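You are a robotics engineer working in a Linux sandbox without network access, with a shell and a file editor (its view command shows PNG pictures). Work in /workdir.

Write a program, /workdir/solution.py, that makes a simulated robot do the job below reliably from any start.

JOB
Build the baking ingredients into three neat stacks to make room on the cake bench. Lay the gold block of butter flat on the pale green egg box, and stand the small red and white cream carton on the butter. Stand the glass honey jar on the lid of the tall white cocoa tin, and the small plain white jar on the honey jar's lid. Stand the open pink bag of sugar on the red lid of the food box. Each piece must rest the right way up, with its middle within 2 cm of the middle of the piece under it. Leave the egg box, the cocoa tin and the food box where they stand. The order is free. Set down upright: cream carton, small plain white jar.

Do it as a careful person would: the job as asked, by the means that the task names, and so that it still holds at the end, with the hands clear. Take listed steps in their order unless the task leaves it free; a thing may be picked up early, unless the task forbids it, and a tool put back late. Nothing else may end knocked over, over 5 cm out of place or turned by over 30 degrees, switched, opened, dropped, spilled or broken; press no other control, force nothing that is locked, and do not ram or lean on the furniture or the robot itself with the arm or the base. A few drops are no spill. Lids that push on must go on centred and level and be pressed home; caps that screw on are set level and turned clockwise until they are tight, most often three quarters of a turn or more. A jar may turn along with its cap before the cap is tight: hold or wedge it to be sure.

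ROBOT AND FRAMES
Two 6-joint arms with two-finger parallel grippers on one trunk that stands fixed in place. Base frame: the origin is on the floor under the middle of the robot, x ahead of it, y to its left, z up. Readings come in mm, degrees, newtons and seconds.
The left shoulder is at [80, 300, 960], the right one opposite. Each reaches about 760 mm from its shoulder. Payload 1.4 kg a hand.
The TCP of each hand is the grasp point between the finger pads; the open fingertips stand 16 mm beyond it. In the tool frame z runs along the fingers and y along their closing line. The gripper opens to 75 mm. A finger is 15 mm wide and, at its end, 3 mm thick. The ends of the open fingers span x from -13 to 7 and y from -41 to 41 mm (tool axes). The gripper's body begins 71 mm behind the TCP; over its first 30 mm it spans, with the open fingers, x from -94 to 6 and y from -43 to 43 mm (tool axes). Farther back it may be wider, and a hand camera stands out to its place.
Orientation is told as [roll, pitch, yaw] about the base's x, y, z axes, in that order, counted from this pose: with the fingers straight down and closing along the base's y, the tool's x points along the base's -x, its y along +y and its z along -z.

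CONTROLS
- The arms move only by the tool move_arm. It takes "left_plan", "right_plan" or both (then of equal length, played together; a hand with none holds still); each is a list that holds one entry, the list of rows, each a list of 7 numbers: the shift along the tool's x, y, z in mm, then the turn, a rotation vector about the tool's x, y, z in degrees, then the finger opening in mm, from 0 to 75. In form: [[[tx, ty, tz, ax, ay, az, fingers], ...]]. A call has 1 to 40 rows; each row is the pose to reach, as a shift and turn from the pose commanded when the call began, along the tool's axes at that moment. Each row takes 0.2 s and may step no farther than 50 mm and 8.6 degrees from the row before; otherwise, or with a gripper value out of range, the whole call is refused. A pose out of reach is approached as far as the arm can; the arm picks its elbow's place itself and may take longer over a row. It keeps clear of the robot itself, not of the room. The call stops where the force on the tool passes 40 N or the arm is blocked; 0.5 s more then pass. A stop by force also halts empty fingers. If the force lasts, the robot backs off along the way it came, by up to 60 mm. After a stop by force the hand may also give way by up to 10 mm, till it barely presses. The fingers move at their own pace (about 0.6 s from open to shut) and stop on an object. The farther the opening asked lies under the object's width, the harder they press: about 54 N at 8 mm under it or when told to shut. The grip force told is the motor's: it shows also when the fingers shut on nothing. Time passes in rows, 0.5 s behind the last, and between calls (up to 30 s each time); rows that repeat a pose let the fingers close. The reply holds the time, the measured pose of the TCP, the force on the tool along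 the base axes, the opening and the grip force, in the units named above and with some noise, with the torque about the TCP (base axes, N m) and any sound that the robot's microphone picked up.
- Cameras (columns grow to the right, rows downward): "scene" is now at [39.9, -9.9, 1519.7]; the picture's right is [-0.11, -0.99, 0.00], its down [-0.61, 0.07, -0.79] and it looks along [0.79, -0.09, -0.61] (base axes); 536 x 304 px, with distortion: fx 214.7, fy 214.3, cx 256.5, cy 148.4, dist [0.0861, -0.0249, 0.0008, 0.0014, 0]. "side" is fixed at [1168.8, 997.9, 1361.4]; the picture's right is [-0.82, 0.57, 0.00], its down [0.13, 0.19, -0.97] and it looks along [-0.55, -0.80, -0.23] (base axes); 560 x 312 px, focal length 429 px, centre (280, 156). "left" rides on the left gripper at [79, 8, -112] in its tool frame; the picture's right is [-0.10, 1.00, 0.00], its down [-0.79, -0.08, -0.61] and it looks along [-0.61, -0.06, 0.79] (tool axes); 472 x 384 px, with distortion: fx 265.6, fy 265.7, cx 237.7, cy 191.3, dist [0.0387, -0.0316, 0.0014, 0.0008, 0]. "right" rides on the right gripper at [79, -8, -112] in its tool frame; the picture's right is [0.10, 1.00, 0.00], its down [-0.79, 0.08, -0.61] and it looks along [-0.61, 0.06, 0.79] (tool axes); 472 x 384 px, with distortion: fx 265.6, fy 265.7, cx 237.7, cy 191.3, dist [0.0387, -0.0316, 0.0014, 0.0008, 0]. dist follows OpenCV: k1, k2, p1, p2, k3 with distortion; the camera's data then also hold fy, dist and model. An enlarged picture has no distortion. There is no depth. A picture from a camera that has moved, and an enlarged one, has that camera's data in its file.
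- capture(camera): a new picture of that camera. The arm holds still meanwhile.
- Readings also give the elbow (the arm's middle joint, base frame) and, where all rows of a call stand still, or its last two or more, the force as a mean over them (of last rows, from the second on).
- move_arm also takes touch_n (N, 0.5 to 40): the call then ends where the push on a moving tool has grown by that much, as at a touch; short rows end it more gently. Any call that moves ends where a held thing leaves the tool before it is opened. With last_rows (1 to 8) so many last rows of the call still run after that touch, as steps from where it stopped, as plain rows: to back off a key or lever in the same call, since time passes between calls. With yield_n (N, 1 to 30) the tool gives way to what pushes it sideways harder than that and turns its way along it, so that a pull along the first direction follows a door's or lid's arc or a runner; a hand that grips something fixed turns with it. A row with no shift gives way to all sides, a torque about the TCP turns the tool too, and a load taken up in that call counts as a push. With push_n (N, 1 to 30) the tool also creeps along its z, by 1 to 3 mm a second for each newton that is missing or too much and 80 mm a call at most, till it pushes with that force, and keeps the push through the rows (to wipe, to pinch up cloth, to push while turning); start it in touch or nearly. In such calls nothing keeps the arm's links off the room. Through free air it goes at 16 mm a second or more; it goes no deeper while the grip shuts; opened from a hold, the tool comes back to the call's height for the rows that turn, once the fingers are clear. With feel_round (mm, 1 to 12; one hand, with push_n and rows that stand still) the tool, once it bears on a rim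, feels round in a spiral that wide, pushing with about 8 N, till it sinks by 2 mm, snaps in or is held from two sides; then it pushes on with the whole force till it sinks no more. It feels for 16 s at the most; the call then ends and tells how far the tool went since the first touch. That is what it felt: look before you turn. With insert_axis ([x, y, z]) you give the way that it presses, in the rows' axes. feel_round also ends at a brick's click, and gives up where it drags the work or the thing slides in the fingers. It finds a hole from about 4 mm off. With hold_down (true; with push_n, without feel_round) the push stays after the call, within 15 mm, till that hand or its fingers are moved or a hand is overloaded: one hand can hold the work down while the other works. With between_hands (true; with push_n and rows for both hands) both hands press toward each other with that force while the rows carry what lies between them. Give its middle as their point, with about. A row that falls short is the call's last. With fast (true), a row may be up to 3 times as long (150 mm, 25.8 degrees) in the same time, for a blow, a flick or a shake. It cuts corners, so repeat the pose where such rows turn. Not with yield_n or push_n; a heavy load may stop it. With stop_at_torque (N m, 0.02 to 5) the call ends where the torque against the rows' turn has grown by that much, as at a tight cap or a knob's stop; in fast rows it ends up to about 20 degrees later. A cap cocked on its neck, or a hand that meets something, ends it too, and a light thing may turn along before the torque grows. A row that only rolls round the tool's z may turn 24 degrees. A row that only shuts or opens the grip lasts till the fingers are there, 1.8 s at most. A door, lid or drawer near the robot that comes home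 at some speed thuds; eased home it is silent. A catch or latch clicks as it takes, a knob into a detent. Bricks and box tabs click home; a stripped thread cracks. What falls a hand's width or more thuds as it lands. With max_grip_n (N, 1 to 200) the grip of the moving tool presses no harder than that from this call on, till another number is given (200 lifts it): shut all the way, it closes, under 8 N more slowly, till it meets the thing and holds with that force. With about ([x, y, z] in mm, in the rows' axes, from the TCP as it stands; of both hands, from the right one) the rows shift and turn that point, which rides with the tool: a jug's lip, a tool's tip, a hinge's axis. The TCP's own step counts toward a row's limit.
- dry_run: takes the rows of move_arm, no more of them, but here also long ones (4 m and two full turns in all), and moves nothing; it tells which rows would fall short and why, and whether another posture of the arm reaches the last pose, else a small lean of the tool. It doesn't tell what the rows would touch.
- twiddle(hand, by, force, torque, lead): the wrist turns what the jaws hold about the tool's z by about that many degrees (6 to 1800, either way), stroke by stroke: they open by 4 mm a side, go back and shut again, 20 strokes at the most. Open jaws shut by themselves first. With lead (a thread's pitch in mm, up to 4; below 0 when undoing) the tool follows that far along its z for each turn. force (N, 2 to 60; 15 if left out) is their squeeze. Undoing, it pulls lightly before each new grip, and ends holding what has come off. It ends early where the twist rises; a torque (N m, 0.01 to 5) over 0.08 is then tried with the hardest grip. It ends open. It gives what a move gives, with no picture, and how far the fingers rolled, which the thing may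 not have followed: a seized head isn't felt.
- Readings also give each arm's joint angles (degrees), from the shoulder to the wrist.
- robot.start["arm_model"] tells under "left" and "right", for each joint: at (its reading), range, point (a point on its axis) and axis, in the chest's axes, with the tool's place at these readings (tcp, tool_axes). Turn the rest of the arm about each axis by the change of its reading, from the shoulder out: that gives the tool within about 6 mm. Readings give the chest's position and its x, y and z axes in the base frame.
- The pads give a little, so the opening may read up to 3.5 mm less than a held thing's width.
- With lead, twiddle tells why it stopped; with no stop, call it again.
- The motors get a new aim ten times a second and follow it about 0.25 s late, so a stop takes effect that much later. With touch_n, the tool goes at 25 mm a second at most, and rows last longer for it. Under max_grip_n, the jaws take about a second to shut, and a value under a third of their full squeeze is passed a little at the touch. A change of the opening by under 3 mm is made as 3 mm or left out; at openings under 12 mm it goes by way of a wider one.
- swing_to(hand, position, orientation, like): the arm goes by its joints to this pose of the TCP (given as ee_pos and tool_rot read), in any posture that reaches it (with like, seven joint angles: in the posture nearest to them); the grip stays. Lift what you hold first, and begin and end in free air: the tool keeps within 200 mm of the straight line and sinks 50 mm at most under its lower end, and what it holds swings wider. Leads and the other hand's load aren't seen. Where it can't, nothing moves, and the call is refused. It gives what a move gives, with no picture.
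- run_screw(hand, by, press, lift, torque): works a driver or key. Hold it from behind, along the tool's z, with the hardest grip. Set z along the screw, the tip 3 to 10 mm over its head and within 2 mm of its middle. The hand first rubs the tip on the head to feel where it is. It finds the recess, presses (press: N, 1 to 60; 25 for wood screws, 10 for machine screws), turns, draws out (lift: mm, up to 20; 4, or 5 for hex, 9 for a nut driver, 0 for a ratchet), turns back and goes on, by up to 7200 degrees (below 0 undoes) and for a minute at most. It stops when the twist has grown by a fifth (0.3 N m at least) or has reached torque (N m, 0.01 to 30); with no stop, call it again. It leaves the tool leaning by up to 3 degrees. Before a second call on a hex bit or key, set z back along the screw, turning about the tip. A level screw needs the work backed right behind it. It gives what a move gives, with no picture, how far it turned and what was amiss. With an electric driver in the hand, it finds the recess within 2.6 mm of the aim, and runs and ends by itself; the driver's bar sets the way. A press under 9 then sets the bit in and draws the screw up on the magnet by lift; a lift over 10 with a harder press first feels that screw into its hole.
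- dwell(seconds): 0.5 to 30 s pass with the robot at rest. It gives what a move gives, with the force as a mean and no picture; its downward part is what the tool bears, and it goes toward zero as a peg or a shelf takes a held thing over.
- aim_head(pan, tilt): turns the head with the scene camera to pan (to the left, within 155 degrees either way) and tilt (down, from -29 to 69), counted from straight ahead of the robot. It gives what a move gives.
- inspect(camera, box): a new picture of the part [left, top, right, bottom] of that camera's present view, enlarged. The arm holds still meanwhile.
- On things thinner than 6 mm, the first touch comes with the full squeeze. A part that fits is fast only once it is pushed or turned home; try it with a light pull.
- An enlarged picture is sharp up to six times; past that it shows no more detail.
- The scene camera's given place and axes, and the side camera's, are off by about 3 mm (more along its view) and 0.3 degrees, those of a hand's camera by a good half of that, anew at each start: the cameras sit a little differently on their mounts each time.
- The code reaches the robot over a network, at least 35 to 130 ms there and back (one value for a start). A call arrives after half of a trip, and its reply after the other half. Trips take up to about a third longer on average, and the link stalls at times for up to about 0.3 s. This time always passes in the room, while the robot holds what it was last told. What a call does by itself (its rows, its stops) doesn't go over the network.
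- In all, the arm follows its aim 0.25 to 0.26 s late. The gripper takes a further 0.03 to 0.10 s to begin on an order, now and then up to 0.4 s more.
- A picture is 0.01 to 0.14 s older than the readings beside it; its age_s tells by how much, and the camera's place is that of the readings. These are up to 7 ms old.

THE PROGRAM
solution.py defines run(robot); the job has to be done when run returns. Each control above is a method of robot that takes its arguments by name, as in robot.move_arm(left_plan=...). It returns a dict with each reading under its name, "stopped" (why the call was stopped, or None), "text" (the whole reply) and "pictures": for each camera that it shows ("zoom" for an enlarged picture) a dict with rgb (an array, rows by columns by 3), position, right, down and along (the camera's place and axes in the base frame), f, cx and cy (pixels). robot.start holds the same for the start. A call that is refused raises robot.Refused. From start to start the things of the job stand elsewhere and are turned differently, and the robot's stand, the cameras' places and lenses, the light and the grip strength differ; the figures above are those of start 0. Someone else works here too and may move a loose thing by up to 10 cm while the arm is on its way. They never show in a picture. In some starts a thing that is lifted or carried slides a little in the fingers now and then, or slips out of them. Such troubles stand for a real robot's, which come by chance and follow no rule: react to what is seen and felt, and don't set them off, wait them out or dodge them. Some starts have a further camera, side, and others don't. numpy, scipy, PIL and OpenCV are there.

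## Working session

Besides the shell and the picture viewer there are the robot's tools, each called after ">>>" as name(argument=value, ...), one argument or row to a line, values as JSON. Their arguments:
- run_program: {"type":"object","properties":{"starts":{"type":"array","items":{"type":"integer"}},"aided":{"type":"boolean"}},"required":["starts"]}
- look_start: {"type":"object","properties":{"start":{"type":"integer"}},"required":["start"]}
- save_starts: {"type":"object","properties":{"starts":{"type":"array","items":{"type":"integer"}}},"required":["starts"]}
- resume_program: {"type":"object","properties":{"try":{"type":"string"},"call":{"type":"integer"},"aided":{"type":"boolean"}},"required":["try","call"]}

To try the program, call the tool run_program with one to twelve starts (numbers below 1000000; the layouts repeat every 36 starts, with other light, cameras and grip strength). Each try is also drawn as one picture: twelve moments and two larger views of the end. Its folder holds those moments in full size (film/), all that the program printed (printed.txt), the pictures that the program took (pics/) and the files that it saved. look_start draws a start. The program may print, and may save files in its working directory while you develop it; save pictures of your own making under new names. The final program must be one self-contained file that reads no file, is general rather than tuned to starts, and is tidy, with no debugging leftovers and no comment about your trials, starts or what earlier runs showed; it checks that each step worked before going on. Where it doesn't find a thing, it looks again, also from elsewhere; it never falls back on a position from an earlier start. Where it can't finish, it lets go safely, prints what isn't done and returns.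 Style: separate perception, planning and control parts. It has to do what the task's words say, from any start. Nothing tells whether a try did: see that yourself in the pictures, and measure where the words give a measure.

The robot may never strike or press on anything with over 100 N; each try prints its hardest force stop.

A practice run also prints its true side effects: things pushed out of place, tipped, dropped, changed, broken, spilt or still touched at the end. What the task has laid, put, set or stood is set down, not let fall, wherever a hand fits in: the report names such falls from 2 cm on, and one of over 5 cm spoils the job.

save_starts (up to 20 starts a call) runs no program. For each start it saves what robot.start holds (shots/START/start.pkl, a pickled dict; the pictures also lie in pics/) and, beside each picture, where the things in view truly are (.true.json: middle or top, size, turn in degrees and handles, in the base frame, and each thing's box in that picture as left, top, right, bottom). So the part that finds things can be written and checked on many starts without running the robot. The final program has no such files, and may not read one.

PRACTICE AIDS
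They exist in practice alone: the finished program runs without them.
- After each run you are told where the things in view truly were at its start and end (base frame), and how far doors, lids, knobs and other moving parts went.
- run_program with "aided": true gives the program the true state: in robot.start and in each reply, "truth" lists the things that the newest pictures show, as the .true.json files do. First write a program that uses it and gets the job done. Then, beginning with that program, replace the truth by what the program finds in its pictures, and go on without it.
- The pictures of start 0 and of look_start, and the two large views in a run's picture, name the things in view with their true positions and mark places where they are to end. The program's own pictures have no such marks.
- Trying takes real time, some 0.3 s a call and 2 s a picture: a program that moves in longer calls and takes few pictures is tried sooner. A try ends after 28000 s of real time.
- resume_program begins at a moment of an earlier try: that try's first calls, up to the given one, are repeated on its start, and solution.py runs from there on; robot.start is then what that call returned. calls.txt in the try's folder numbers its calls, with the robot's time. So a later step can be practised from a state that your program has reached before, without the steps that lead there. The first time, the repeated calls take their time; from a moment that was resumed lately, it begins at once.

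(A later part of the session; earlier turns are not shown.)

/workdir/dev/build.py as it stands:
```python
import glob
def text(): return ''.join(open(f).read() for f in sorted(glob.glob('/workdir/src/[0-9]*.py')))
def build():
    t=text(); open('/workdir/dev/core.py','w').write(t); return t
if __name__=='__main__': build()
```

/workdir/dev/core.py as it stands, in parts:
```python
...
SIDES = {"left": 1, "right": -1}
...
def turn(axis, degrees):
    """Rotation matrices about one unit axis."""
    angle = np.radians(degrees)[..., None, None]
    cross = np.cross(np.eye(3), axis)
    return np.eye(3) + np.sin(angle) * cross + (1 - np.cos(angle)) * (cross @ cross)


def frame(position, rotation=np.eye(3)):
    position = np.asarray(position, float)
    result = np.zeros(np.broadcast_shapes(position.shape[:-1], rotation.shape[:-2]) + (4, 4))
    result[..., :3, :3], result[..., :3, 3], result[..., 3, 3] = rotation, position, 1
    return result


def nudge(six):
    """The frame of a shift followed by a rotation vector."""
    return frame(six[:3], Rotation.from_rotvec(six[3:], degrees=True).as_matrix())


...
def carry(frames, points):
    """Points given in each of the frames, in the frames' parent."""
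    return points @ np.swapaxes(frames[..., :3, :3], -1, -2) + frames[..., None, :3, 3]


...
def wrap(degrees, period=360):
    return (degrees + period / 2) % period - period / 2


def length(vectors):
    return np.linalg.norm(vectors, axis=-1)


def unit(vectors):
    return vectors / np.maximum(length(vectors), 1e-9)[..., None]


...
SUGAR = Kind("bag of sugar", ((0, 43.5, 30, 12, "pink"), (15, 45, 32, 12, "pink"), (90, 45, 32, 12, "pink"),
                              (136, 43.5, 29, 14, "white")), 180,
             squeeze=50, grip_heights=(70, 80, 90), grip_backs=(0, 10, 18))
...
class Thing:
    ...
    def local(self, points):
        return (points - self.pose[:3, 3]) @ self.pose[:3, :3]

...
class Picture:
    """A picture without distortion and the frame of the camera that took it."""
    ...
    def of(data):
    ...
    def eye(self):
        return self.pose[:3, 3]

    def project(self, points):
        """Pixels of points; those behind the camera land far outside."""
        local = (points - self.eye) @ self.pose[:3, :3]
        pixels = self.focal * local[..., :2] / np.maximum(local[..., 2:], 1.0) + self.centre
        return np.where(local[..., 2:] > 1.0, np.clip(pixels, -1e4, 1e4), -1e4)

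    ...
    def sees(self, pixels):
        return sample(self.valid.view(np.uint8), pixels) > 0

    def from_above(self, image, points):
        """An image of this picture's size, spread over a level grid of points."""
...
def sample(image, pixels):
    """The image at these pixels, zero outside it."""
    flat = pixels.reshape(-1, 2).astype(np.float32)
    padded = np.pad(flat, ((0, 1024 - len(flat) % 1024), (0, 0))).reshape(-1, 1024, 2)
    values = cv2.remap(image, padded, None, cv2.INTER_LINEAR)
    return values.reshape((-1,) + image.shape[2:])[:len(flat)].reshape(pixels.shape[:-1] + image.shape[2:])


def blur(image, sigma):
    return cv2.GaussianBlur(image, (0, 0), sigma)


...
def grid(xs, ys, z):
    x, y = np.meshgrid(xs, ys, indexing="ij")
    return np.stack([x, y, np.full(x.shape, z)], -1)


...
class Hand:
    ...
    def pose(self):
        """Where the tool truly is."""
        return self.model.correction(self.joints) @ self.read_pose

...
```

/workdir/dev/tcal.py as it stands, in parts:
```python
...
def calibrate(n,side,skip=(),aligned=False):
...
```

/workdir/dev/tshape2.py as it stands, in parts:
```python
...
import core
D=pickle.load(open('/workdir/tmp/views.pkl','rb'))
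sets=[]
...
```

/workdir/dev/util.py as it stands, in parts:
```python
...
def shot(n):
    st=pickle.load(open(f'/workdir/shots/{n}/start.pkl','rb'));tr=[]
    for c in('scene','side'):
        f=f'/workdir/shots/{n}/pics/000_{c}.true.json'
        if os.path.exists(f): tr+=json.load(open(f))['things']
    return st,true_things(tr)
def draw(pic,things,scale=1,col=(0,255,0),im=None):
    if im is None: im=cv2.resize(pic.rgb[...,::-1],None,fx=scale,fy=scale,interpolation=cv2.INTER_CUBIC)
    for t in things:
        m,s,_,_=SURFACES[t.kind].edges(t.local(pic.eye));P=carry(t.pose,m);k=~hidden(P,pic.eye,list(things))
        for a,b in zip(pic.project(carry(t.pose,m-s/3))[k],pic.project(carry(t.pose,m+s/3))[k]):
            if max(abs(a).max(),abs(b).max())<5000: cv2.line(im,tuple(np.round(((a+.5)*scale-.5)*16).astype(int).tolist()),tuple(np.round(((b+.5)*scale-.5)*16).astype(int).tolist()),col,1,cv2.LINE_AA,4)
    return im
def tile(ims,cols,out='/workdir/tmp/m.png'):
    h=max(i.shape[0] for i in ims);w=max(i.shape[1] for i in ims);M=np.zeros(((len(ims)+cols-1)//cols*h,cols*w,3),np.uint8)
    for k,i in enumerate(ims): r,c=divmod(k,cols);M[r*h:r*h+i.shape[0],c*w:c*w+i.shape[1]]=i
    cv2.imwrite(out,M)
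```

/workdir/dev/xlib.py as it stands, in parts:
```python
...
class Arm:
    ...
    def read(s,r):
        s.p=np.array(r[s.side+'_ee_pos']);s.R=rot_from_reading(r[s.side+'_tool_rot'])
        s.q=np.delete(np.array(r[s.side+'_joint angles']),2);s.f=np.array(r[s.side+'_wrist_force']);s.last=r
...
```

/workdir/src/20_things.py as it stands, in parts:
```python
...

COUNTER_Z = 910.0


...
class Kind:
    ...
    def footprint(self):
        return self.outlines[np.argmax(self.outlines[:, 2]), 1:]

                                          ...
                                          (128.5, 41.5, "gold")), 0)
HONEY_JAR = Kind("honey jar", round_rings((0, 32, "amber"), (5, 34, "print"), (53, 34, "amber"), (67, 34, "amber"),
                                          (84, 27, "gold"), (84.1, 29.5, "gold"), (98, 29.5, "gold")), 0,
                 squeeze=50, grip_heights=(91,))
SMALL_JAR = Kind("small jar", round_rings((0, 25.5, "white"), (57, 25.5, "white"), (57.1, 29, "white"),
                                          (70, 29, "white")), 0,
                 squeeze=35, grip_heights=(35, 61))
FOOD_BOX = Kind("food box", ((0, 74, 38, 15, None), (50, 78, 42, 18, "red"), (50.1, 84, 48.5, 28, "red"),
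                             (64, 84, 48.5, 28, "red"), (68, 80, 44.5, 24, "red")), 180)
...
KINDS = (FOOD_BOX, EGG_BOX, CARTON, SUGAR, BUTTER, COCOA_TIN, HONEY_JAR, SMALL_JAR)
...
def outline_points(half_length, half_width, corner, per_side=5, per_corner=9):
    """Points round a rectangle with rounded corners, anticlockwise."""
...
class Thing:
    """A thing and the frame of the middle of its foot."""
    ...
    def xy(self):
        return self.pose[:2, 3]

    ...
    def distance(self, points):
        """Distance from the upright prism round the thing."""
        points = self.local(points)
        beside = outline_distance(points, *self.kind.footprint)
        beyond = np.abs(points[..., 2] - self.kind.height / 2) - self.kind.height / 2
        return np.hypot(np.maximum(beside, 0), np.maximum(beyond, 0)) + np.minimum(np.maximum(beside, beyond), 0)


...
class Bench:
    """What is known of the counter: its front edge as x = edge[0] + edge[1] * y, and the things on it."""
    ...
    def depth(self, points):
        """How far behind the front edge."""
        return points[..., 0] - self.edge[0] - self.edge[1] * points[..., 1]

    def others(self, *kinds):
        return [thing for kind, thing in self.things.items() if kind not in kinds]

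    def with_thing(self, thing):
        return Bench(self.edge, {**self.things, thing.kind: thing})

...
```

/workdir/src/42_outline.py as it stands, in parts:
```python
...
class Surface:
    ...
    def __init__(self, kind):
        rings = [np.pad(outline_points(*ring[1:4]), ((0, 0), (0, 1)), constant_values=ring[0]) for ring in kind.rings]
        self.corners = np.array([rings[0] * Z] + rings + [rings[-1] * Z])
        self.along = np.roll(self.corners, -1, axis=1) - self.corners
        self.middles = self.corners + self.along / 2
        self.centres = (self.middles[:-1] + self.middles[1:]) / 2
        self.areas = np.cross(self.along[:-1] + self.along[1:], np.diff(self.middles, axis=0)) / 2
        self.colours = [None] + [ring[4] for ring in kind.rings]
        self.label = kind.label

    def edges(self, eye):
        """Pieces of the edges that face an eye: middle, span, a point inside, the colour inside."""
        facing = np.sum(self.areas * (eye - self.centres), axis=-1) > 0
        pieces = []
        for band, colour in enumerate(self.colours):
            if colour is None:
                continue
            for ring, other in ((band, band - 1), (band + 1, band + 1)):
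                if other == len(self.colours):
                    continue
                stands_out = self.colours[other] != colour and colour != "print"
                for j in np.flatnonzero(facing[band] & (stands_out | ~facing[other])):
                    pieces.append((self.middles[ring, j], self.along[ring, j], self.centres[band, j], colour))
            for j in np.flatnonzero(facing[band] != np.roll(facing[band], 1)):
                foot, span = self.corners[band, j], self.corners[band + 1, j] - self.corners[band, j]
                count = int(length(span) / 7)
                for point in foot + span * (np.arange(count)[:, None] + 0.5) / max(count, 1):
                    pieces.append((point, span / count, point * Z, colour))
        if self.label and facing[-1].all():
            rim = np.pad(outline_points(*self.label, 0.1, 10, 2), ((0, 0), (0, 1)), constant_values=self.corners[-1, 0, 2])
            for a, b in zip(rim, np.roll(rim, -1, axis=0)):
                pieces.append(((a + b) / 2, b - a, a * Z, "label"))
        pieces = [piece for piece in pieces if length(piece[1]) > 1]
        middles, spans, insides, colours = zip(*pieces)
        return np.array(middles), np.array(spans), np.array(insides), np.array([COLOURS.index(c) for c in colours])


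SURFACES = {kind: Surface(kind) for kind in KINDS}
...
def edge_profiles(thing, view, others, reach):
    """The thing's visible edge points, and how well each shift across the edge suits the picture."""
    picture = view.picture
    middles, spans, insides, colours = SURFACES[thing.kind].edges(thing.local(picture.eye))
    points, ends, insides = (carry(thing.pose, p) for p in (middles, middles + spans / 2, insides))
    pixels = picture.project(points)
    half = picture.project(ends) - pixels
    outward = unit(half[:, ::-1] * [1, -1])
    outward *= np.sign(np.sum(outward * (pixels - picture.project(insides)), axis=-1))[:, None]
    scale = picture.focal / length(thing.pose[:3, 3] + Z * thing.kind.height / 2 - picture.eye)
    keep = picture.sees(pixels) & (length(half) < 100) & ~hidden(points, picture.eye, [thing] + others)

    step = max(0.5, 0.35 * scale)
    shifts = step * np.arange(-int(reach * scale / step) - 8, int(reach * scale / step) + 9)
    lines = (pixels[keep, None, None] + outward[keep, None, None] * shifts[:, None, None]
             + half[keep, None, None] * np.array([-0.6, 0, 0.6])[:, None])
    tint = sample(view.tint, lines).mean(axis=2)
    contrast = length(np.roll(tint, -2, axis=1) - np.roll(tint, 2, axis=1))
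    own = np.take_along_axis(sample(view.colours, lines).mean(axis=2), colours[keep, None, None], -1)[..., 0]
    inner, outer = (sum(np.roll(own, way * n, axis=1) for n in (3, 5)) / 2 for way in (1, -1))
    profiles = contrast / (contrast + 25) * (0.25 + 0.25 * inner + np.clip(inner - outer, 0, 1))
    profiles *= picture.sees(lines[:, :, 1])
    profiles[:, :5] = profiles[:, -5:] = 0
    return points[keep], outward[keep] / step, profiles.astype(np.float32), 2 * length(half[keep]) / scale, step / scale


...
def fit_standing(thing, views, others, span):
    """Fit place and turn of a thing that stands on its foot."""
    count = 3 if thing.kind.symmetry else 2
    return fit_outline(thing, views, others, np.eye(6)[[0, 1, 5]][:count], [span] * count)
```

View /workdir/tmp/m.png

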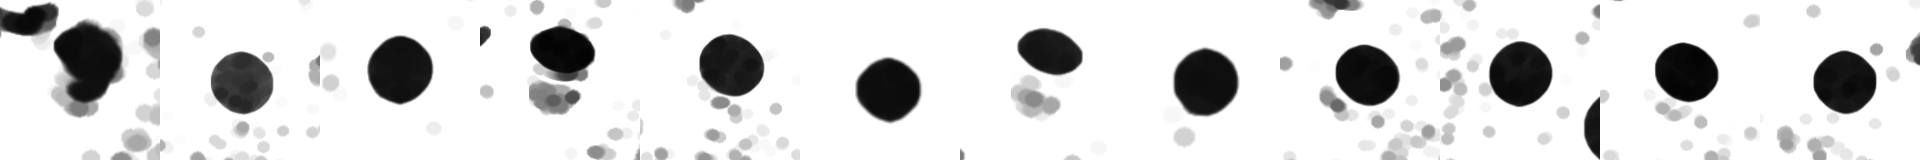

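```bash
cd /workdir; cat > src/40_colour.py <<'E'


# ======================================================================================
# Perception: colours
# ======================================================================================

COLOURS = ("red", "gold", "pink", "green", "white", "plain", "amber", "print", "label", "shiny", "glass")


def ramp(values, zero, one):
    return np.clip((values - zero) / (one - zero), 0, 1)


def roughness(image):
    """How much the image's slope varies in the calmest patch that each pixel is part of."""
    slopes = [cv2.Sobel(blur(image, 1.1), -1, *order, scale=1 / 8) for order in ((1, 0), (0, 1))]
    variance = sum(cv2.blur(slope * slope, (7, 7)) - cv2.blur(slope, (7, 7)) ** 2 for slope in slopes)
    return cv2.erode(np.sqrt(np.maximum(variance, 0)), cv2.getStructuringElement(cv2.MORPH_ELLIPSE, (13, 13)))


class View:
    """A picture, and how well each of its pixels suits each of the COLOURS."""

    def __init__(self, picture):
        self.picture = picture
        rgb = picture.rgb.astype(np.float32)
        self.tint = blur(cv2.cvtColor(rgb / 255, cv2.COLOR_RGB2Lab), 0.7) * np.float32([1, 1.5, 1.5])
        r, g, b = cv2.split(np.log(blur(rgb, 0.8) + 12))
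        warm, cool = r - g, b - g
        lit = ramp(np.maximum(r, g), np.log(55), np.log(95))
        red = ramp(warm, 0.35, 0.55) * ramp(cool, -0.55, -0.35)
        gold = ramp(-cool - 1.8 * warm, 0.08, 0.25)
        orange = ramp(warm, 0.25, 0.4) * ramp(cool, -0.35, -0.55)
        pink = ramp(warm, 0.1, 0.2) * ramp(cool, -0.02, 0.06) * ramp(warm, 0.8, 0.6)
        green = ramp(warm, 0.01, -0.04) * ramp(cool, 0.04, -0.01) * ramp(cool, -0.35, -0.25) * lit
        white = ramp(np.abs(warm), 0.13, 0.05) * ramp(np.abs(cool), 0.16, 0.06) * ramp(g, np.log(90), np.log(150))
        plain = white * ramp(roughness(b), 0.0045, 0.002)
        amber = ramp(warm, 0.25, 0.42) * ramp(cool, -0.55, -0.35)
        mixed = ((white, red), (white * (1 - green), orange), (gold, plain), (white, np.maximum(amber, orange)))
        layers = [red, gold, pink, green, white, plain, amber] + [np.maximum(*pair) for pair in mixed]
        self.colours = np.stack([np.uint8(255 * layer) for layer in layers], -1)

    def suits(self, pixels, colours):
        """How well each pixel suits its colour, from 0 to 1."""
        rows, columns = self.picture.valid.shape
        column, row = np.moveaxis((pixels + 0.5).astype(int), -1, 0)
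        return self.colours[np.clip(row, 0, rows - 1), np.clip(column, 0, columns - 1), colours] / np.float32(255)
E
python3 - <<'E'
p='/workdir/src/42_outline.py';s=open(p).read()
s=s.replace("""    own = np.take_along_axis(sample(view.colours, lines).mean(axis=2), colours[keep, None, None], -1)[..., 0]
""","""    own = view.suits(lines, colours[keep, None, None]).mean(axis=2)
""")
s=s.replace('''        self.label = kind.label

''','''        self.label = kind.label
        self.swatches = [self._swatch(band) for band, colour in enumerate(self.colours)
                         if colour and length(self.areas[band]).sum() > 700]

    def _swatch(self, band, count=21):
        """Points spread evenly over a band, the area that each stands for, and their colour."""
        sizes = np.cumsum(length(self.areas[band]))
        faces = np.searchsorted(sizes, sizes[-1] * (np.arange(count) + 0.5) / count)
        on_top = band == len(self.colours) - 1
        shares = np.resize([0.1, 0.28, 0.6] if on_top else [0.2, 0.5, 0.8], count)[:, None]
        points = self.middles[band, faces] * (1 - shares) + self.middles[band + 1, faces] * shares
        colour = self.colours[band]
        if on_top:
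            colour = "label" if self.label else "shiny" if colour == "gold" else colour
        return points, unit(self.areas[band, faces]) * sizes[-1] / count, COLOURS.index(colour)

''')
s=s.replace('colour != "print"','colour not in ("print", "glass")')
open(p,'w').write(s)
p='/workdir/src/20_things.py';s=open(p).read()
s=s.replace('(5, 34, "print")','(5, 34, "glass")').replace('''(57.1, 29, "white"),
                                          (70, 29, "white")''','''(57.1, 29, "white"),
                                          (70, 29, "plain")''')
open(p,'w').write(s)
E
cat > src/44_find.py <<'E'


# ======================================================================================
# Perception: finding the things
# ======================================================================================

def colour_match(kind, poses, view):
    """For many poses of a kind, how well the picture shows its colours there and not round about."""
    picture = view.picture
    eyes = carry(np.linalg.inv(poses), picture.eye[None])
    total = weights = 1e-6
    for points, areas, colour in SURFACES[kind].swatches:
        pixels = picture.project(carry(poses, points))
        shown = np.maximum(np.sum(unit(eyes - points) * areas, axis=-1), 0) * picture.sees(pixels)
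        match = np.sum(view.suits(pixels, colour) * shown, axis=-1) / (shown.sum(axis=-1) + 1e-6)
        weight = np.sqrt(shown.sum(axis=-1))
        total, weights = total + weight * np.log(0.1 + 0.9 * match), weights + weight
    around = np.pad(outline_points(*kind.footprint + 9, 3, 3), ((0, 0), (0, 1)), constant_values=kind.height)
    spill = view.suits(picture.project(carry(poses, around)), COLOURS.index(kind.rings[-1][4])).mean(axis=-1)
    return np.exp(total / weights) * (1 - 0.7 * spill) * np.minimum(weights / 40, 1)


def likely_places(kind, places, view, count):
    """The best-coloured poses of a kind standing at the places, well apart."""
    period = kind.symmetry or 1
    rough = np.max([colour_match(kind, frame(places, turn(Z, yaw)), view) for yaw in np.arange(0, period, 60)], axis=0)
    places = places[np.argsort(-rough)[:300]]
    poses = frame(places[:, None], turn(Z, np.arange(0, period, 10))).reshape(-1, 4, 4)
    scores = colour_match(kind, poses, view)
    result = []
    while len(result) < count and scores.max(initial=0) > 0.15:
        best = poses[np.argmax(scores)]
        result.append(Thing(kind, best))
        scores[length(poses[:, :3, 3] - best[:3, 3]) < 22] = 0
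    return result


def belief(thing, views, others, span):
    """The thing fitted to the views, and how much its edges and colours speak for it."""
    thing, edges, _ = fit_standing(thing, views, others, span)
    colours = max(colour_match(thing.kind, thing.pose[None], view)[0] for view in views)
    return thing, edges * colours


def find(kind, places, views, others, count=4):
    """The likeliest pose of a kind at one of the places, and the belief in it."""
    for other in others:
        places = places[other.distance(places + Z * 15) > kind.footprint[1] - 12]
    guesses = [guess for view in views for guess in likely_places(kind, places, view, count)]
    return max((belief(guess, views, others, 9) for guess in guesses), key=lambda found: found[1], default=(None, 0.0))


def find_edge(picture):
    """The counter's front edge as x = a + b * y: where its tan colour begins."""
    points = grid(np.arange(250.0, 620), np.arange(-520, 420, 4.0), COUNTER_Z)
    r, g, b = cv2.split(np.log(picture.from_above(blur(picture.rgb.astype(np.float32), 1.0), points) + 25))
    tan = r - b
    steps = blur(tan, 1.0)
    return steps,g
E
cat > dev/tedge.py <<'E'
from util import *
ims=[]
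for n in range(12):
    d=pickle.load(open(f'/workdir/runs/008_start{n}/data.pkl','rb'));st,T=shot(n);p=Picture(*d['pano']);e=T[FOOD_BOX].xy[0]-250
    im=p.from_above(p.rgb,grid(np.arange(e-60,e+30),np.arange(-520,420,1.),910.))[::-1,::-1,::-1].copy();im[29,::9]=(0,0,255);ims.append(im)
    t,g=find_edge(p);i=int(e-250);print(n,p.eye.round(),np.round(np.median(t,1)[i-40:i+13:4]*100).astype(int))
tile(ims,2)
E
cd dev; python3 tedge.py
```

```text
0 [  40.  -10. 1520.] [14 15 16 16 16 16 17 17 24 39 44 44 45 44]
1 [ 267. -240. 1978.] [-6 -6 -5 -5 -5 -4 -3 -3 -3 -3 -2 13 26 23]
2 [ 568. -301. 1921.] [-2 -2 -2 -2 -2 -2 -3 -3 -3 -2 -2 -2 -2  1]
3 [  32.  -17. 1507.] [ 0 -1  0  3  2  2  2  2  3 15 26 28 28 28]
4 [ 129. -150. 1878.] [-2 -2 -4 -3 -1 -2 -2 -3 -2  0  0 -1 -2 11]
5 [ 410.  -64. 1978.] [ 0  0  0  0  0  1  1  1  1  2  3  3  8 21]
6 [  38.    2. 1515.] [11 11 10 11 10 11 11 12 20 34 38 39 40 40]
7 [ 446. -329. 1870.] [ 1  1  1  0  0  0  0  0  0 -1 -1 -1  0  0]
8 [ 195.  -14. 1918.] [ 8  8  8  9  9  8  8  9 10  9 15 39 43 35]
9 [ 641. -209. 1926.] [-2 -2 -1 -1 -1 -1 -1 -2 -2 -2 -2 -1 -1  0]
10 [ 140.  -26. 1898.] [-1 -1  0  0  1  4  2  1  0  2 14 34 37 26]
11 [ 484.  -88. 1998.] [-10  -9  -9  -8  -7  -6  -6  -5  -5  -5  -5  -5  -5  -4]
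```

View /workdir/tmp/m.png

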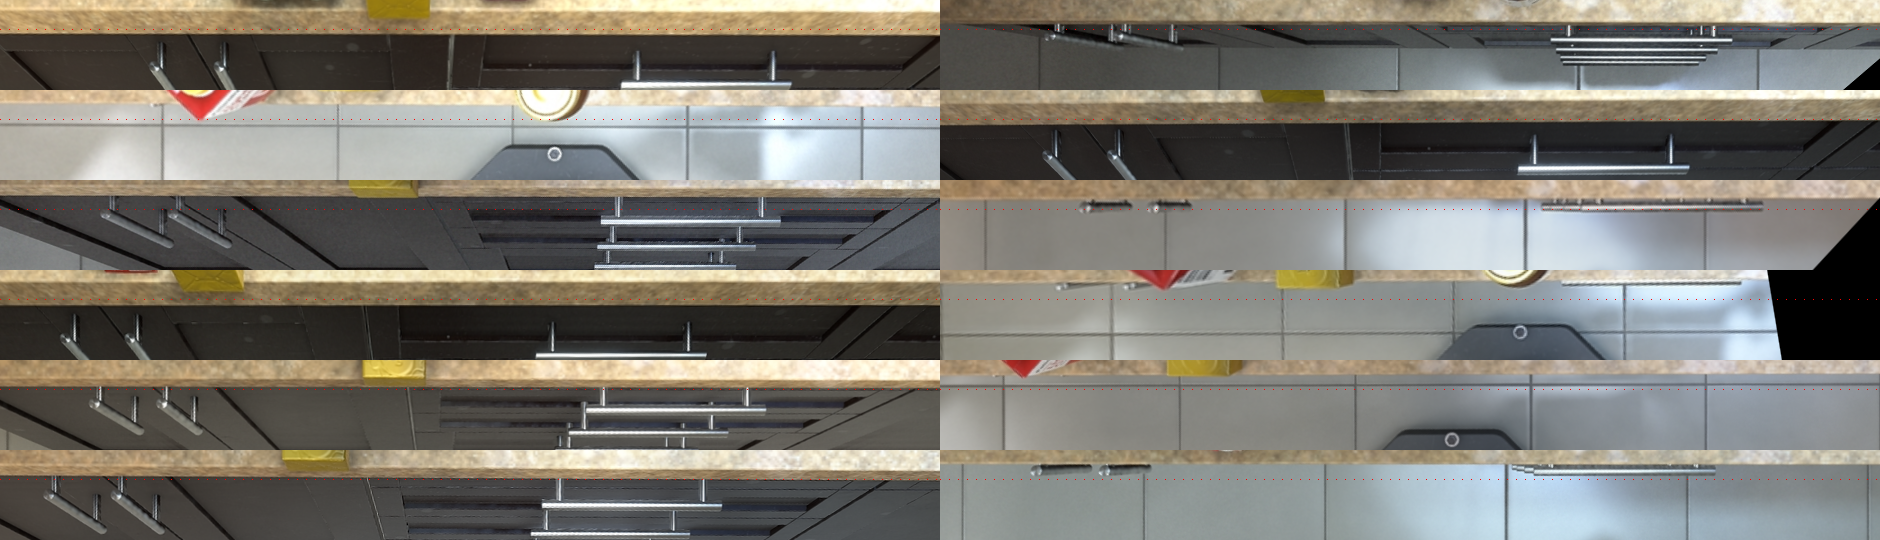

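```bash
cd /workdir; python3 - <<'E'
p='/workdir/src/44_find.py';s=open(p).read()
a=s.index('def find_edge')
s=s[:a]+'''def find_edge(picture):
    """The counter's front edge as x = a + b * y: the line along which its tan colour begins."""
    xs, ys = np.arange(250.0, 620), np.arange(-520.0, 420, 4)
    r, _, b = cv2.split(np.log(picture.from_above(blur(picture.rgb.astype(np.float32), 1.0), grid(xs, ys, COUNTER_Z)) + 25))
    rise = np.clip(cv2.Sobel(blur(r - b, 2.5), -1, 0, 1, scale=1 / 8), -0.03, 0.03)
    lines = grid(xs, np.linspace(-0.15, 0.15, 61), 0).reshape(-1, 3)
    rows = lines[:, :1] + lines[:, 1:2] * ys - xs[0]
    support = sample(rise, np.stack([np.broadcast_to(np.arange(len(ys)), rows.shape), rows], -1)).mean(axis=1)
    x, slope, _ = lines[np.argmax(support)]
    front_face = COUNTER_THICKNESS * max(x - picture.eye[0], 0) / (picture.eye[2] - COUNTER_Z)
    return np.array([x + front_face, slope])
'''
open(p,'w').write(s)
p='/workdir/src/20_things.py';s=open(p).read()
s=s.replace("COUNTER_Z = 910.0\n","COUNTER_Z, COUNTER_THICKNESS = 910.0, 30.0\n")
open(p,'w').write(s)
E
cat > dev/tfind.py <<'E'
from util import *
def load(n):
    f=sorted(glob.glob(f'/workdir/runs/*_start{n}/pano.pkl'))
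    return Picture(*(pickle.load(open(f[-1],'rb')) if f and n>11 else pickle.load(open(f'/workdir/runs/008_start{n}/data.pkl','rb'))['pano']))
if __name__=='__main__':
  for n in map(int,sys.argv[1:]):
    st,T=shot(n);p=load(n);t=time.time();V=View(p);e=find_edge(p);B=Bench(e)
    places=grid(np.arange(340,860,8.),np.arange(-520,500,8.),COUNTER_Z).reshape(-1,3);places=places[B.depth(places)>10]
    line=f'{n:2d} e{e[0]-T[FOOD_BOX].xy[0]:.0f} {e[1]:.3f}';off=[]
    for k in KINDS:
        f,b=find(k,places,[V],B.others())
        far=places[length(places[:,:2]-T[k].xy)>45];f2,b2=find(k,far,[V],B.others(),3)
        if f is None: line+=f' | {k.name[:4]} NONE';continue
        B=B.with_thing(f);off.append(f.xy-T[k].xy)
        line+=f' | {k.name[:4]} {b:.2f}/{b2:.2f} {length(off[-1]-off[0]):.1f}'+(f' {wrap(f.yaw-T[k].yaw,k.symmetry):.0f}d' if k.symmetry else '')
    print(line,'%.0fs'%(time.time()-t),flush=True)
E
cd dev; python3 build.py; (timeout 550 python3 tfind.py 0 1 2 3 4 5 > ../tmp/a.txt 2>&1 &  sleep 2; timeout 550 python3 tfind.py 6 7 8 9 10 11 > ../tmp/b.txt 2>&1; wait); cat ../tmp/a.txt ../tmp/b.txt
```

```text
 0 e-237 0.000 | food 0.66/0.16 0.0 0d | egg  0.21/0.03 5.4 1d | crea 0.40/0.09 2.6 -2d | bag  0.25/0.08 5.3 -10d | butt 0.52/0.29 2.9 0d | coco 0.38/0.05 2.9 | hone 0.28/0.11 0.9 | smal 0.08/0.04 3.6 4s
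 1 e-243 0.000 | food 0.84/0.20 0.0 0d | egg  0.01/0.01 375.6 -53d | crea 0.08/0.08 362.1 37d | bag  0.29/0.06 1.5 -1d | butt 0.49/0.17 0.6 -0d | coco 0.39/0.04 2.0 | hone 0.14/0.07 0.6 | smal 0.37/0.05 1.5 5s
 2 e-236 0.005 | food 0.85/0.24 0.0 0d | egg  0.31/0.08 2.2 -1d | crea 0.37/0.07 2.1 0d | bag  0.17/0.05 3.6 -8d | butt 0.66/0.22 0.9 -0d | coco 0.29/0.06 0.9 | hone 0.09/0.03 1.6 | smal 0.52/0.08 1.6 5s
 3 e-236 -0.005 | food 0.53/0.12 0.0 0d | egg  0.19/0.05 3.7 1d | crea 0.24/0.10 6.3 -9d | bag  0.24/0.04 4.1 0d | butt 0.56/0.23 5.2 0d | coco 0.33/0.05 2.5 | hone 0.37/0.03 3.0 | smal 0.13/0.15 267.3 4s
 4 e-229 0.000 | food 0.56/0.15 0.0 0d | egg  0.34/0.05 1.1 -0d | crea 0.25/0.07 1.9 -13d | bag  0.30/0.04 1.9 1d | butt 0.41/0.17 1.2 -0d | coco 0.48/0.07 2.2 | hone 0.11/0.03 1.7 | smal 0.29/0.06 2.2 5s
 5 e-241 0.000 | food 0.78/0.21 0.0 0d | egg  0.21/0.02 0.9 -0d | crea 0.13/0.13 244.1 24d | bag  0.28/0.07 2.1 -2d | butt 0.52/0.20 2.1 -0d | coco 0.40/0.06 0.4 | hone 0.13/0.13 467.1 | smal 0.41/0.16 0.8 4s
 6 e-236 0.000 | food 0.42/0.16 0.0 1d | egg  0.18/0.07 5.0 -2d | crea 0.39/0.12 4.1 3d | bag  0.22/0.10 1.7 -0d | butt 0.53/0.26 3.9 -0d | coco 0.36/0.06 2.3 | hone 0.31/0.12 2.0 | smal 0.24/0.05 3.9 4s
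 7 e-233 0.000 | food 0.84/0.20 0.0 0d | egg  0.36/0.02 1.7 -0d | crea 0.23/0.06 2.7 -16d | bag  0.27/0.06 2.7 2d | butt 0.67/0.22 1.2 1d | coco 0.50/0.06 1.7 | hone 0.10/0.02 1.5 | smal 0.46/0.09 2.2 4s
 8 e-243 0.000 | food 0.81/0.06 0.0 -0d | egg  0.30/0.07 1.3 -0d | crea 0.39/0.05 2.1 -2d | bag  0.17/0.05 8.7 -15d | butt 0.54/0.18 1.2 0d | coco 0.32/0.05 1.3 | hone 0.20/0.02 1.6 | smal 0.22/0.05 1.3 5s
 9 e-235 0.000 | food 0.75/0.22 0.0 0d | egg  0.32/0.10 1.3 0d | crea 0.05/0.05 790.6 -20d | bag  0.17/0.05 2.8 2d | butt 0.54/0.13 0.4 0d | coco 0.41/0.05 0.5 | hone 0.11/0.11 436.2 | smal 0.55/0.09 0.8 4s
10 e-241 0.005 | food 0.73/0.16 0.0 0d | egg  0.31/0.04 0.8 0d | crea 0.47/0.04 0.9 -3d | bag  0.21/0.04 2.2 -2d | butt 0.47/0.19 1.3 -1d | coco 0.47/0.05 2.2 | hone 0.23/0.02 1.2 | smal 0.27/0.04 2.8 5s
11 e-236 0.000 | food 0.77/0.17 0.0 0d | egg  0.36/0.19 0.5 -0d | crea 0.41/0.06 0.6 0d | bag  0.23/0.02 1.5 -1d | butt 0.47/0.18 0.6 -0d | coco 0.46/0.05 1.2 | hone 0.16/0.02 0.9 | smal 0.43/0.06 1.0 4s
```

```bash
cd /workdir/dev; cat > tcol2.py <<'E'
from tfind import *
S=pickle.load(open('/workdir/tmp/scene_true.pkl','rb'));rows={}
for n in range(12):
    st,T=shot(n);p=load(n);p.pose=p.pose@nudge(S[n]);V=View(p);L=np.log(blur(p.rgb.astype(np.float32),.8)+12)
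    def stat(px,w):
        v=sample(L,px)[w>0];return np.array([np.median(v[:,0]-v[:,1])*100,np.median(v[:,2]-v[:,1])*100,np.exp(np.median(v[:,1]))])
    g=p.project(grid(np.arange(500,700,10.),np.arange(-450,400,10.),910.).reshape(-1,3));rows.setdefault('counter',[]).append('%d,%d,%d'%tuple(stat(g,p.sees(g))))
    for k in KINDS:
        t=T[k]
        for i,(pts,ar,c) in enumerate(SURFACES[k].swatches):
            px=p.project(carry(t.pose,pts));w=np.maximum(np.sum(unit(t.local(p.eye)-pts)*ar,-1),0)
            m=(V.suits(px,c)*w).sum()/(w.sum()+1e-6)
            if w.sum()<1: s='-'
            elif k is EGG_BOX and i==2 or k is CARTON and i==0 or k is SMALL_JAR and i==0: s='%d,%d,%d:%d'%(*stat(px,w),m*100)
            else: s='%d'%(m*100)
            rows.setdefault(f'{k.name[:5]}{i} {COLOURS[c]}',[]).append(s)
for k,v in rows.items(): print(k.ljust(14),' '.join(x.rjust(3) for x in v))
E
python3 tcol2.py
```

```text
counter        8,-15,221 6,-14,171 8,-12,195 3,-8,206 8,-6,146 14,-17,141 6,-17,218 7,-10,163 12,-17,176 9,-10,154 5,-9,175 5,-13,156
food 0 red       -   -   -   -   -   -   -   -   -   -   -   -
food 1 red      56  86  67  71  41  99  43  71  96  57  80  77
food 2 red      95  89  99  83  69  99  55  99  91  99  85  98
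food 3 red      99  90  96  96  93  98  65  99  91  99  90  97
egg b0 green    90  99  81  57  85   0  92  99  44  85  69  88
egg b1 green    76  90  60  64  81  19  66  61  63  57  76  96
egg b2 green   -8,-10,235:97 -9,-7,156:99 -5,-8,224:99 -11,-3,216:50 -7,-4,151:99 0,-13,159:28 -6,-11,211:99 -6,-8,167:99 -3,-14,180:80 -4,-9,153:96 -4,-9,179:97 -7,-11,152:99
egg b3 green    81  99  96  71  99  55  95  95  87  99  99  98
egg b4 label    35  34  49  42  53  56  30  40  51  55  45  36
cream0 print   2,-9,230:90 1,-3,119:53 5,-8,174:59 -1,0,177:74 6,-3,150:72 10,-14,141:33 0,-4,191:64 6,-5,156:63 6,-11,185:42 6,-9,159:71 5,-7,194:89 2,-7,154:60
cream1 red      59  76  71  64  77  76  61  67  75  69  75  66
cream2 gold     99  99  93  99  99  91  99  98  99  93  99  99
bag o0 pink     61  50   0  83  75   -  17   1   0   -  49   -
bag o1 pink     85  67  56  97  94  76  91  53  84  48  98  77
bag o2 pink     80  67  49  92  75  48  90  56  70  60  86  26
bag o3 white    62  97  96  89  94  89  67  89  77  88  92  93
butte0 gold     99  80  99  96  63  36  99  99  97  93  84  34
butte1 shiny    87  88  88  90  86  85  93  90  86  85  89  89
cocoa0 white    90  89  13  70  88  43  77  72  59   -  94  96
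cocoa1 gold      -   -   -   -   -   -   -   -   -   -   -   -
cocoa2 gold     96  72  12  82  92  55  78  20  90   -  89  81
cocoa3 shiny    99  95  82  99  99  99  99  92  99  78  99  92
honey0 amber     0   -   -   0   -   -   0   -   -   -   -   -
honey1 glass    70  51  45  99   2  10  71  65  28   6  39  55
honey2 amber    72   1  35  65  53  27  87   4  59  15  60   0
honey3 amber    78  21  21  74  31  28  81  15  55  15  55  16
honey4 gold     66  31   2  67  20   0  71  11  32   0  26  14
honey5 shiny    99  50  36  98  90  32  99  39  75  23  87  67
small0 white   1,-7,246:73 0,-1,204:92 0,0,266:99 -2,0,213:89 -1,2,227:99 4,-3,197:82 3,-11,192:60 -1,0,262:99 4,-8,209:53 0,0,233:99 0,-3,221:94 -2,0,223:99
small1 white    99  99  99  94  99  99  95  99  98  99  99  99
small2 plain    99  99  99  99  99  99  99  99  99  99  99  99
```

```bash
cd /workdir/dev; cat > tdbg.py <<'E'
from tfind import *
ims=[]
for n,k in ((1,EGG_BOX),(1,CARTON),(9,CARTON),(3,SMALL_JAR),(8,SUGAR),(0,SMALL_JAR),(2,HONEY_JAR),(0,SUGAR)):
    st,T=shot(n);p=load(n);V=View(p);B=Bench(find_edge(p))
    places=grid(np.arange(340,860,8.),np.arange(-520,500,8.),COUNTER_Z).reshape(-1,3);places=places[B.depth(places)>10]
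    G=likely_places(k,places,V,4);oth=[t for t in T.values() if t.kind is not k]
    print(n,k.name,'true',colour_match(k,T[k].pose[None],V),[((g.xy-T[k].xy).round(),round(wrap(g.yaw-T[k].yaw,k.symmetry or 1)),colour_match(k,g.pose[None],V)[0].round(2)) for g in G])
    f,b=belief(T[k],[V],oth,9);im=draw(p,[f]);c=p.project(f.pose[:3,3]+Z*k.height/2);r=int(100*p.focal/length(f.pose[:3,3]-p.eye))
    ims.append(cv2.resize(cv2.getRectSubPix(im,(2*r,2*r),tuple(c.tolist())),(330,330),interpolation=cv2.INTER_CUBIC))
tile(ims,4)
E
python3 tdbg.py
```

```text
1 egg box true [0.53] [(array([210., 303.]), -44, np.float64(0.97)), (array([202., 335.]), 36, np.float64(0.96)), (array([226., 287.]), -44, np.float64(0.96)), (array([250., 255.]), -44, np.float64(0.93))]
1 cream carton true [0.76] [(array([376.,  47.]), 9, np.float64(0.98)), (array([360.,  23.]), -41, np.float64(0.93)), (array([392.,  31.]), 29, np.float64(0.93)), (array([376., -25.]), -1, np.float64(0.91))]
9 cream carton true [0.55] [(array([  42., -788.]), -29, np.float64(0.97)), (array([  74., -764.]), -29, np.float64(0.96)), (array([  98., -748.]), -29, np.float64(0.94)), (array([ 122., -732.]), -29, np.float64(0.93))]
3 small jar true [0.89] [(array([2., 0.]), 0, np.float64(0.91)), (array([26., -8.]), 0, np.float64(0.7)), (array([ 66., 264.]), 0, np.float64(0.64)), (array([ 10., -24.]), 0, np.float64(0.62))]
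8 bag of sugar true [0.74] [(array([1., 0.]), -10, np.float64(0.74)), (array([-15.,  16.]), -80, np.float64(0.66)), (array([-23.,  -8.]), 50, np.float64(0.59)), (array([ -7., -24.]), -30, np.float64(0.5))]
0 small jar true [0.7] [(array([  80., -142.]), 0, np.float64(0.79)), (array([ 8., -6.]), 0, np.float64(0.75)), (array([  56., -150.]), 0, np.float64(0.74)), (array([  16., -182.]), 0, np.float64(0.74))]
2 honey jar true [0.3] [(array([  6., 344.]), 0, np.float64(0.5)), (array([126.,  88.]), 0, np.float64(0.44)), (array([94., 80.]), 0, np.float64(0.43)), (array([-18., 336.]), 0, np.float64(0.43))]
0 bag of sugar true [0.55] [(array([ 6., -3.]), -10, np.float64(0.81)), (array([30., -3.]), -10, np.float64(0.62)), (array([  6., -27.]), -30, np.float64(0.61)), (array([-10.,  13.]), -80, np.float64(0.57))]
```

View /workdir/tmp/m.png

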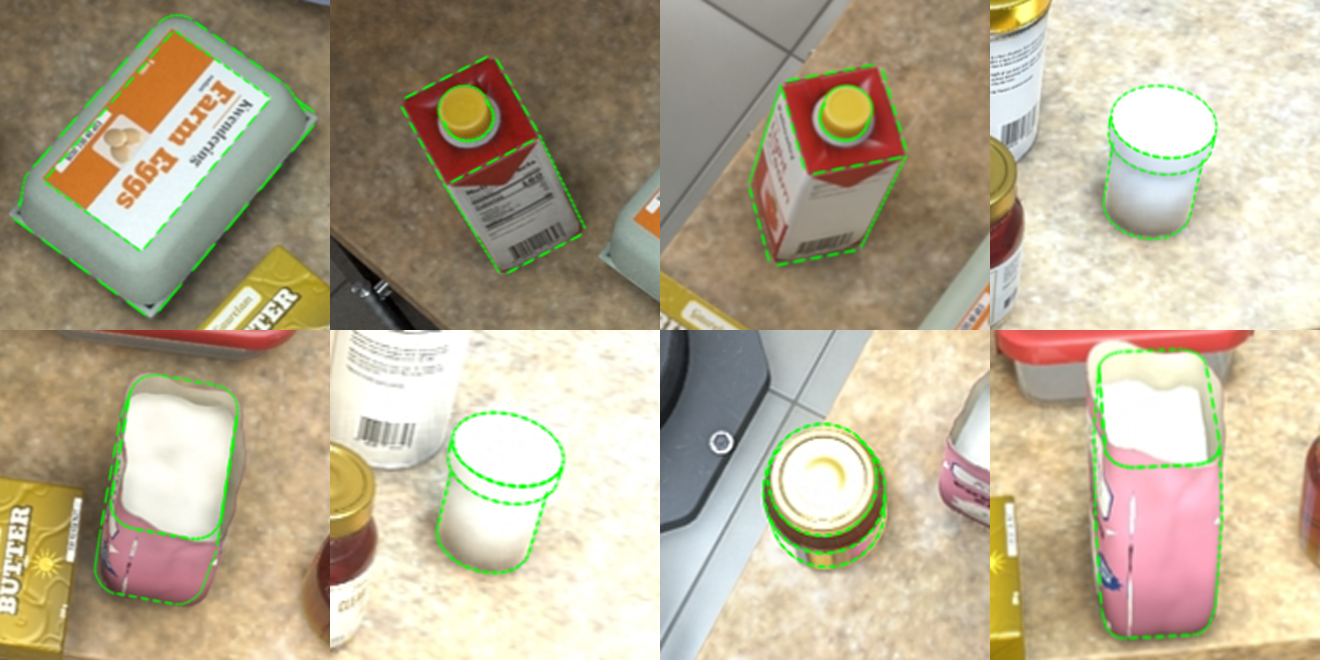

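```bash
cd /workdir/dev; cat > mkviews.py <<'E'
from tcal import *
out={}
for n in range(12):
    pano=Picture(*pickle.load(open(f'/workdir/runs/008_start{n}/data.pkl','rb'))['pano']);pano.pose=pano.pose@nudge(S[n]);ps=[pano]
    for side in SIDES:
        cal,sg=calibrate(n,side,(),True);ps+=[replace(s.picture,pose=np.linalg.inv(inv)) for s,inv,_ in cal.fixes]
    out[n]=[(p.rgb,p.pose,p.focal,p.centre,p.valid) for p in ps]
pickle.dump(out,open('/workdir/tmp/views.pkl','wb'))
E
timeout 500 python3 mkviews.py; cat > tbag.py <<'E'
from util import *
D=pickle.load(open('/workdir/tmp/views.pkl','rb'));ims=[];hs=[]
for n,ps in D.items():
    st,T=shot(n);t=T[SUGAR]
    for i,p in enumerate(ps):
        p=Picture(*p);c=p.project(t.pose[:3,3]+Z*75)
        if i and not(60<c[0]<410 and 45<c[1]<110): continue
        if i==0 and n not in(0,1,2,5,7,8,11,6): continue
        r=int(90*p.focal/length(t.pose[:3,3]+Z*70-p.eye));s=250/(2*r)
        q=replace(p,rgb=cv2.warpAffine(p.rgb,np.array([[s,0,125-s*c[0]],[0,s,125-s*c[1]]]),(250,250),flags=cv2.INTER_CUBIC),focal=p.focal*s,centre=(p.centre-c)*s+125)
        (hs if i else ims).append(draw(q,[t]))
tile(ims+hs[::max(1,len(hs)//13)][:13],7)
E
python3 tbag.py
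```

```text
(no output)
```

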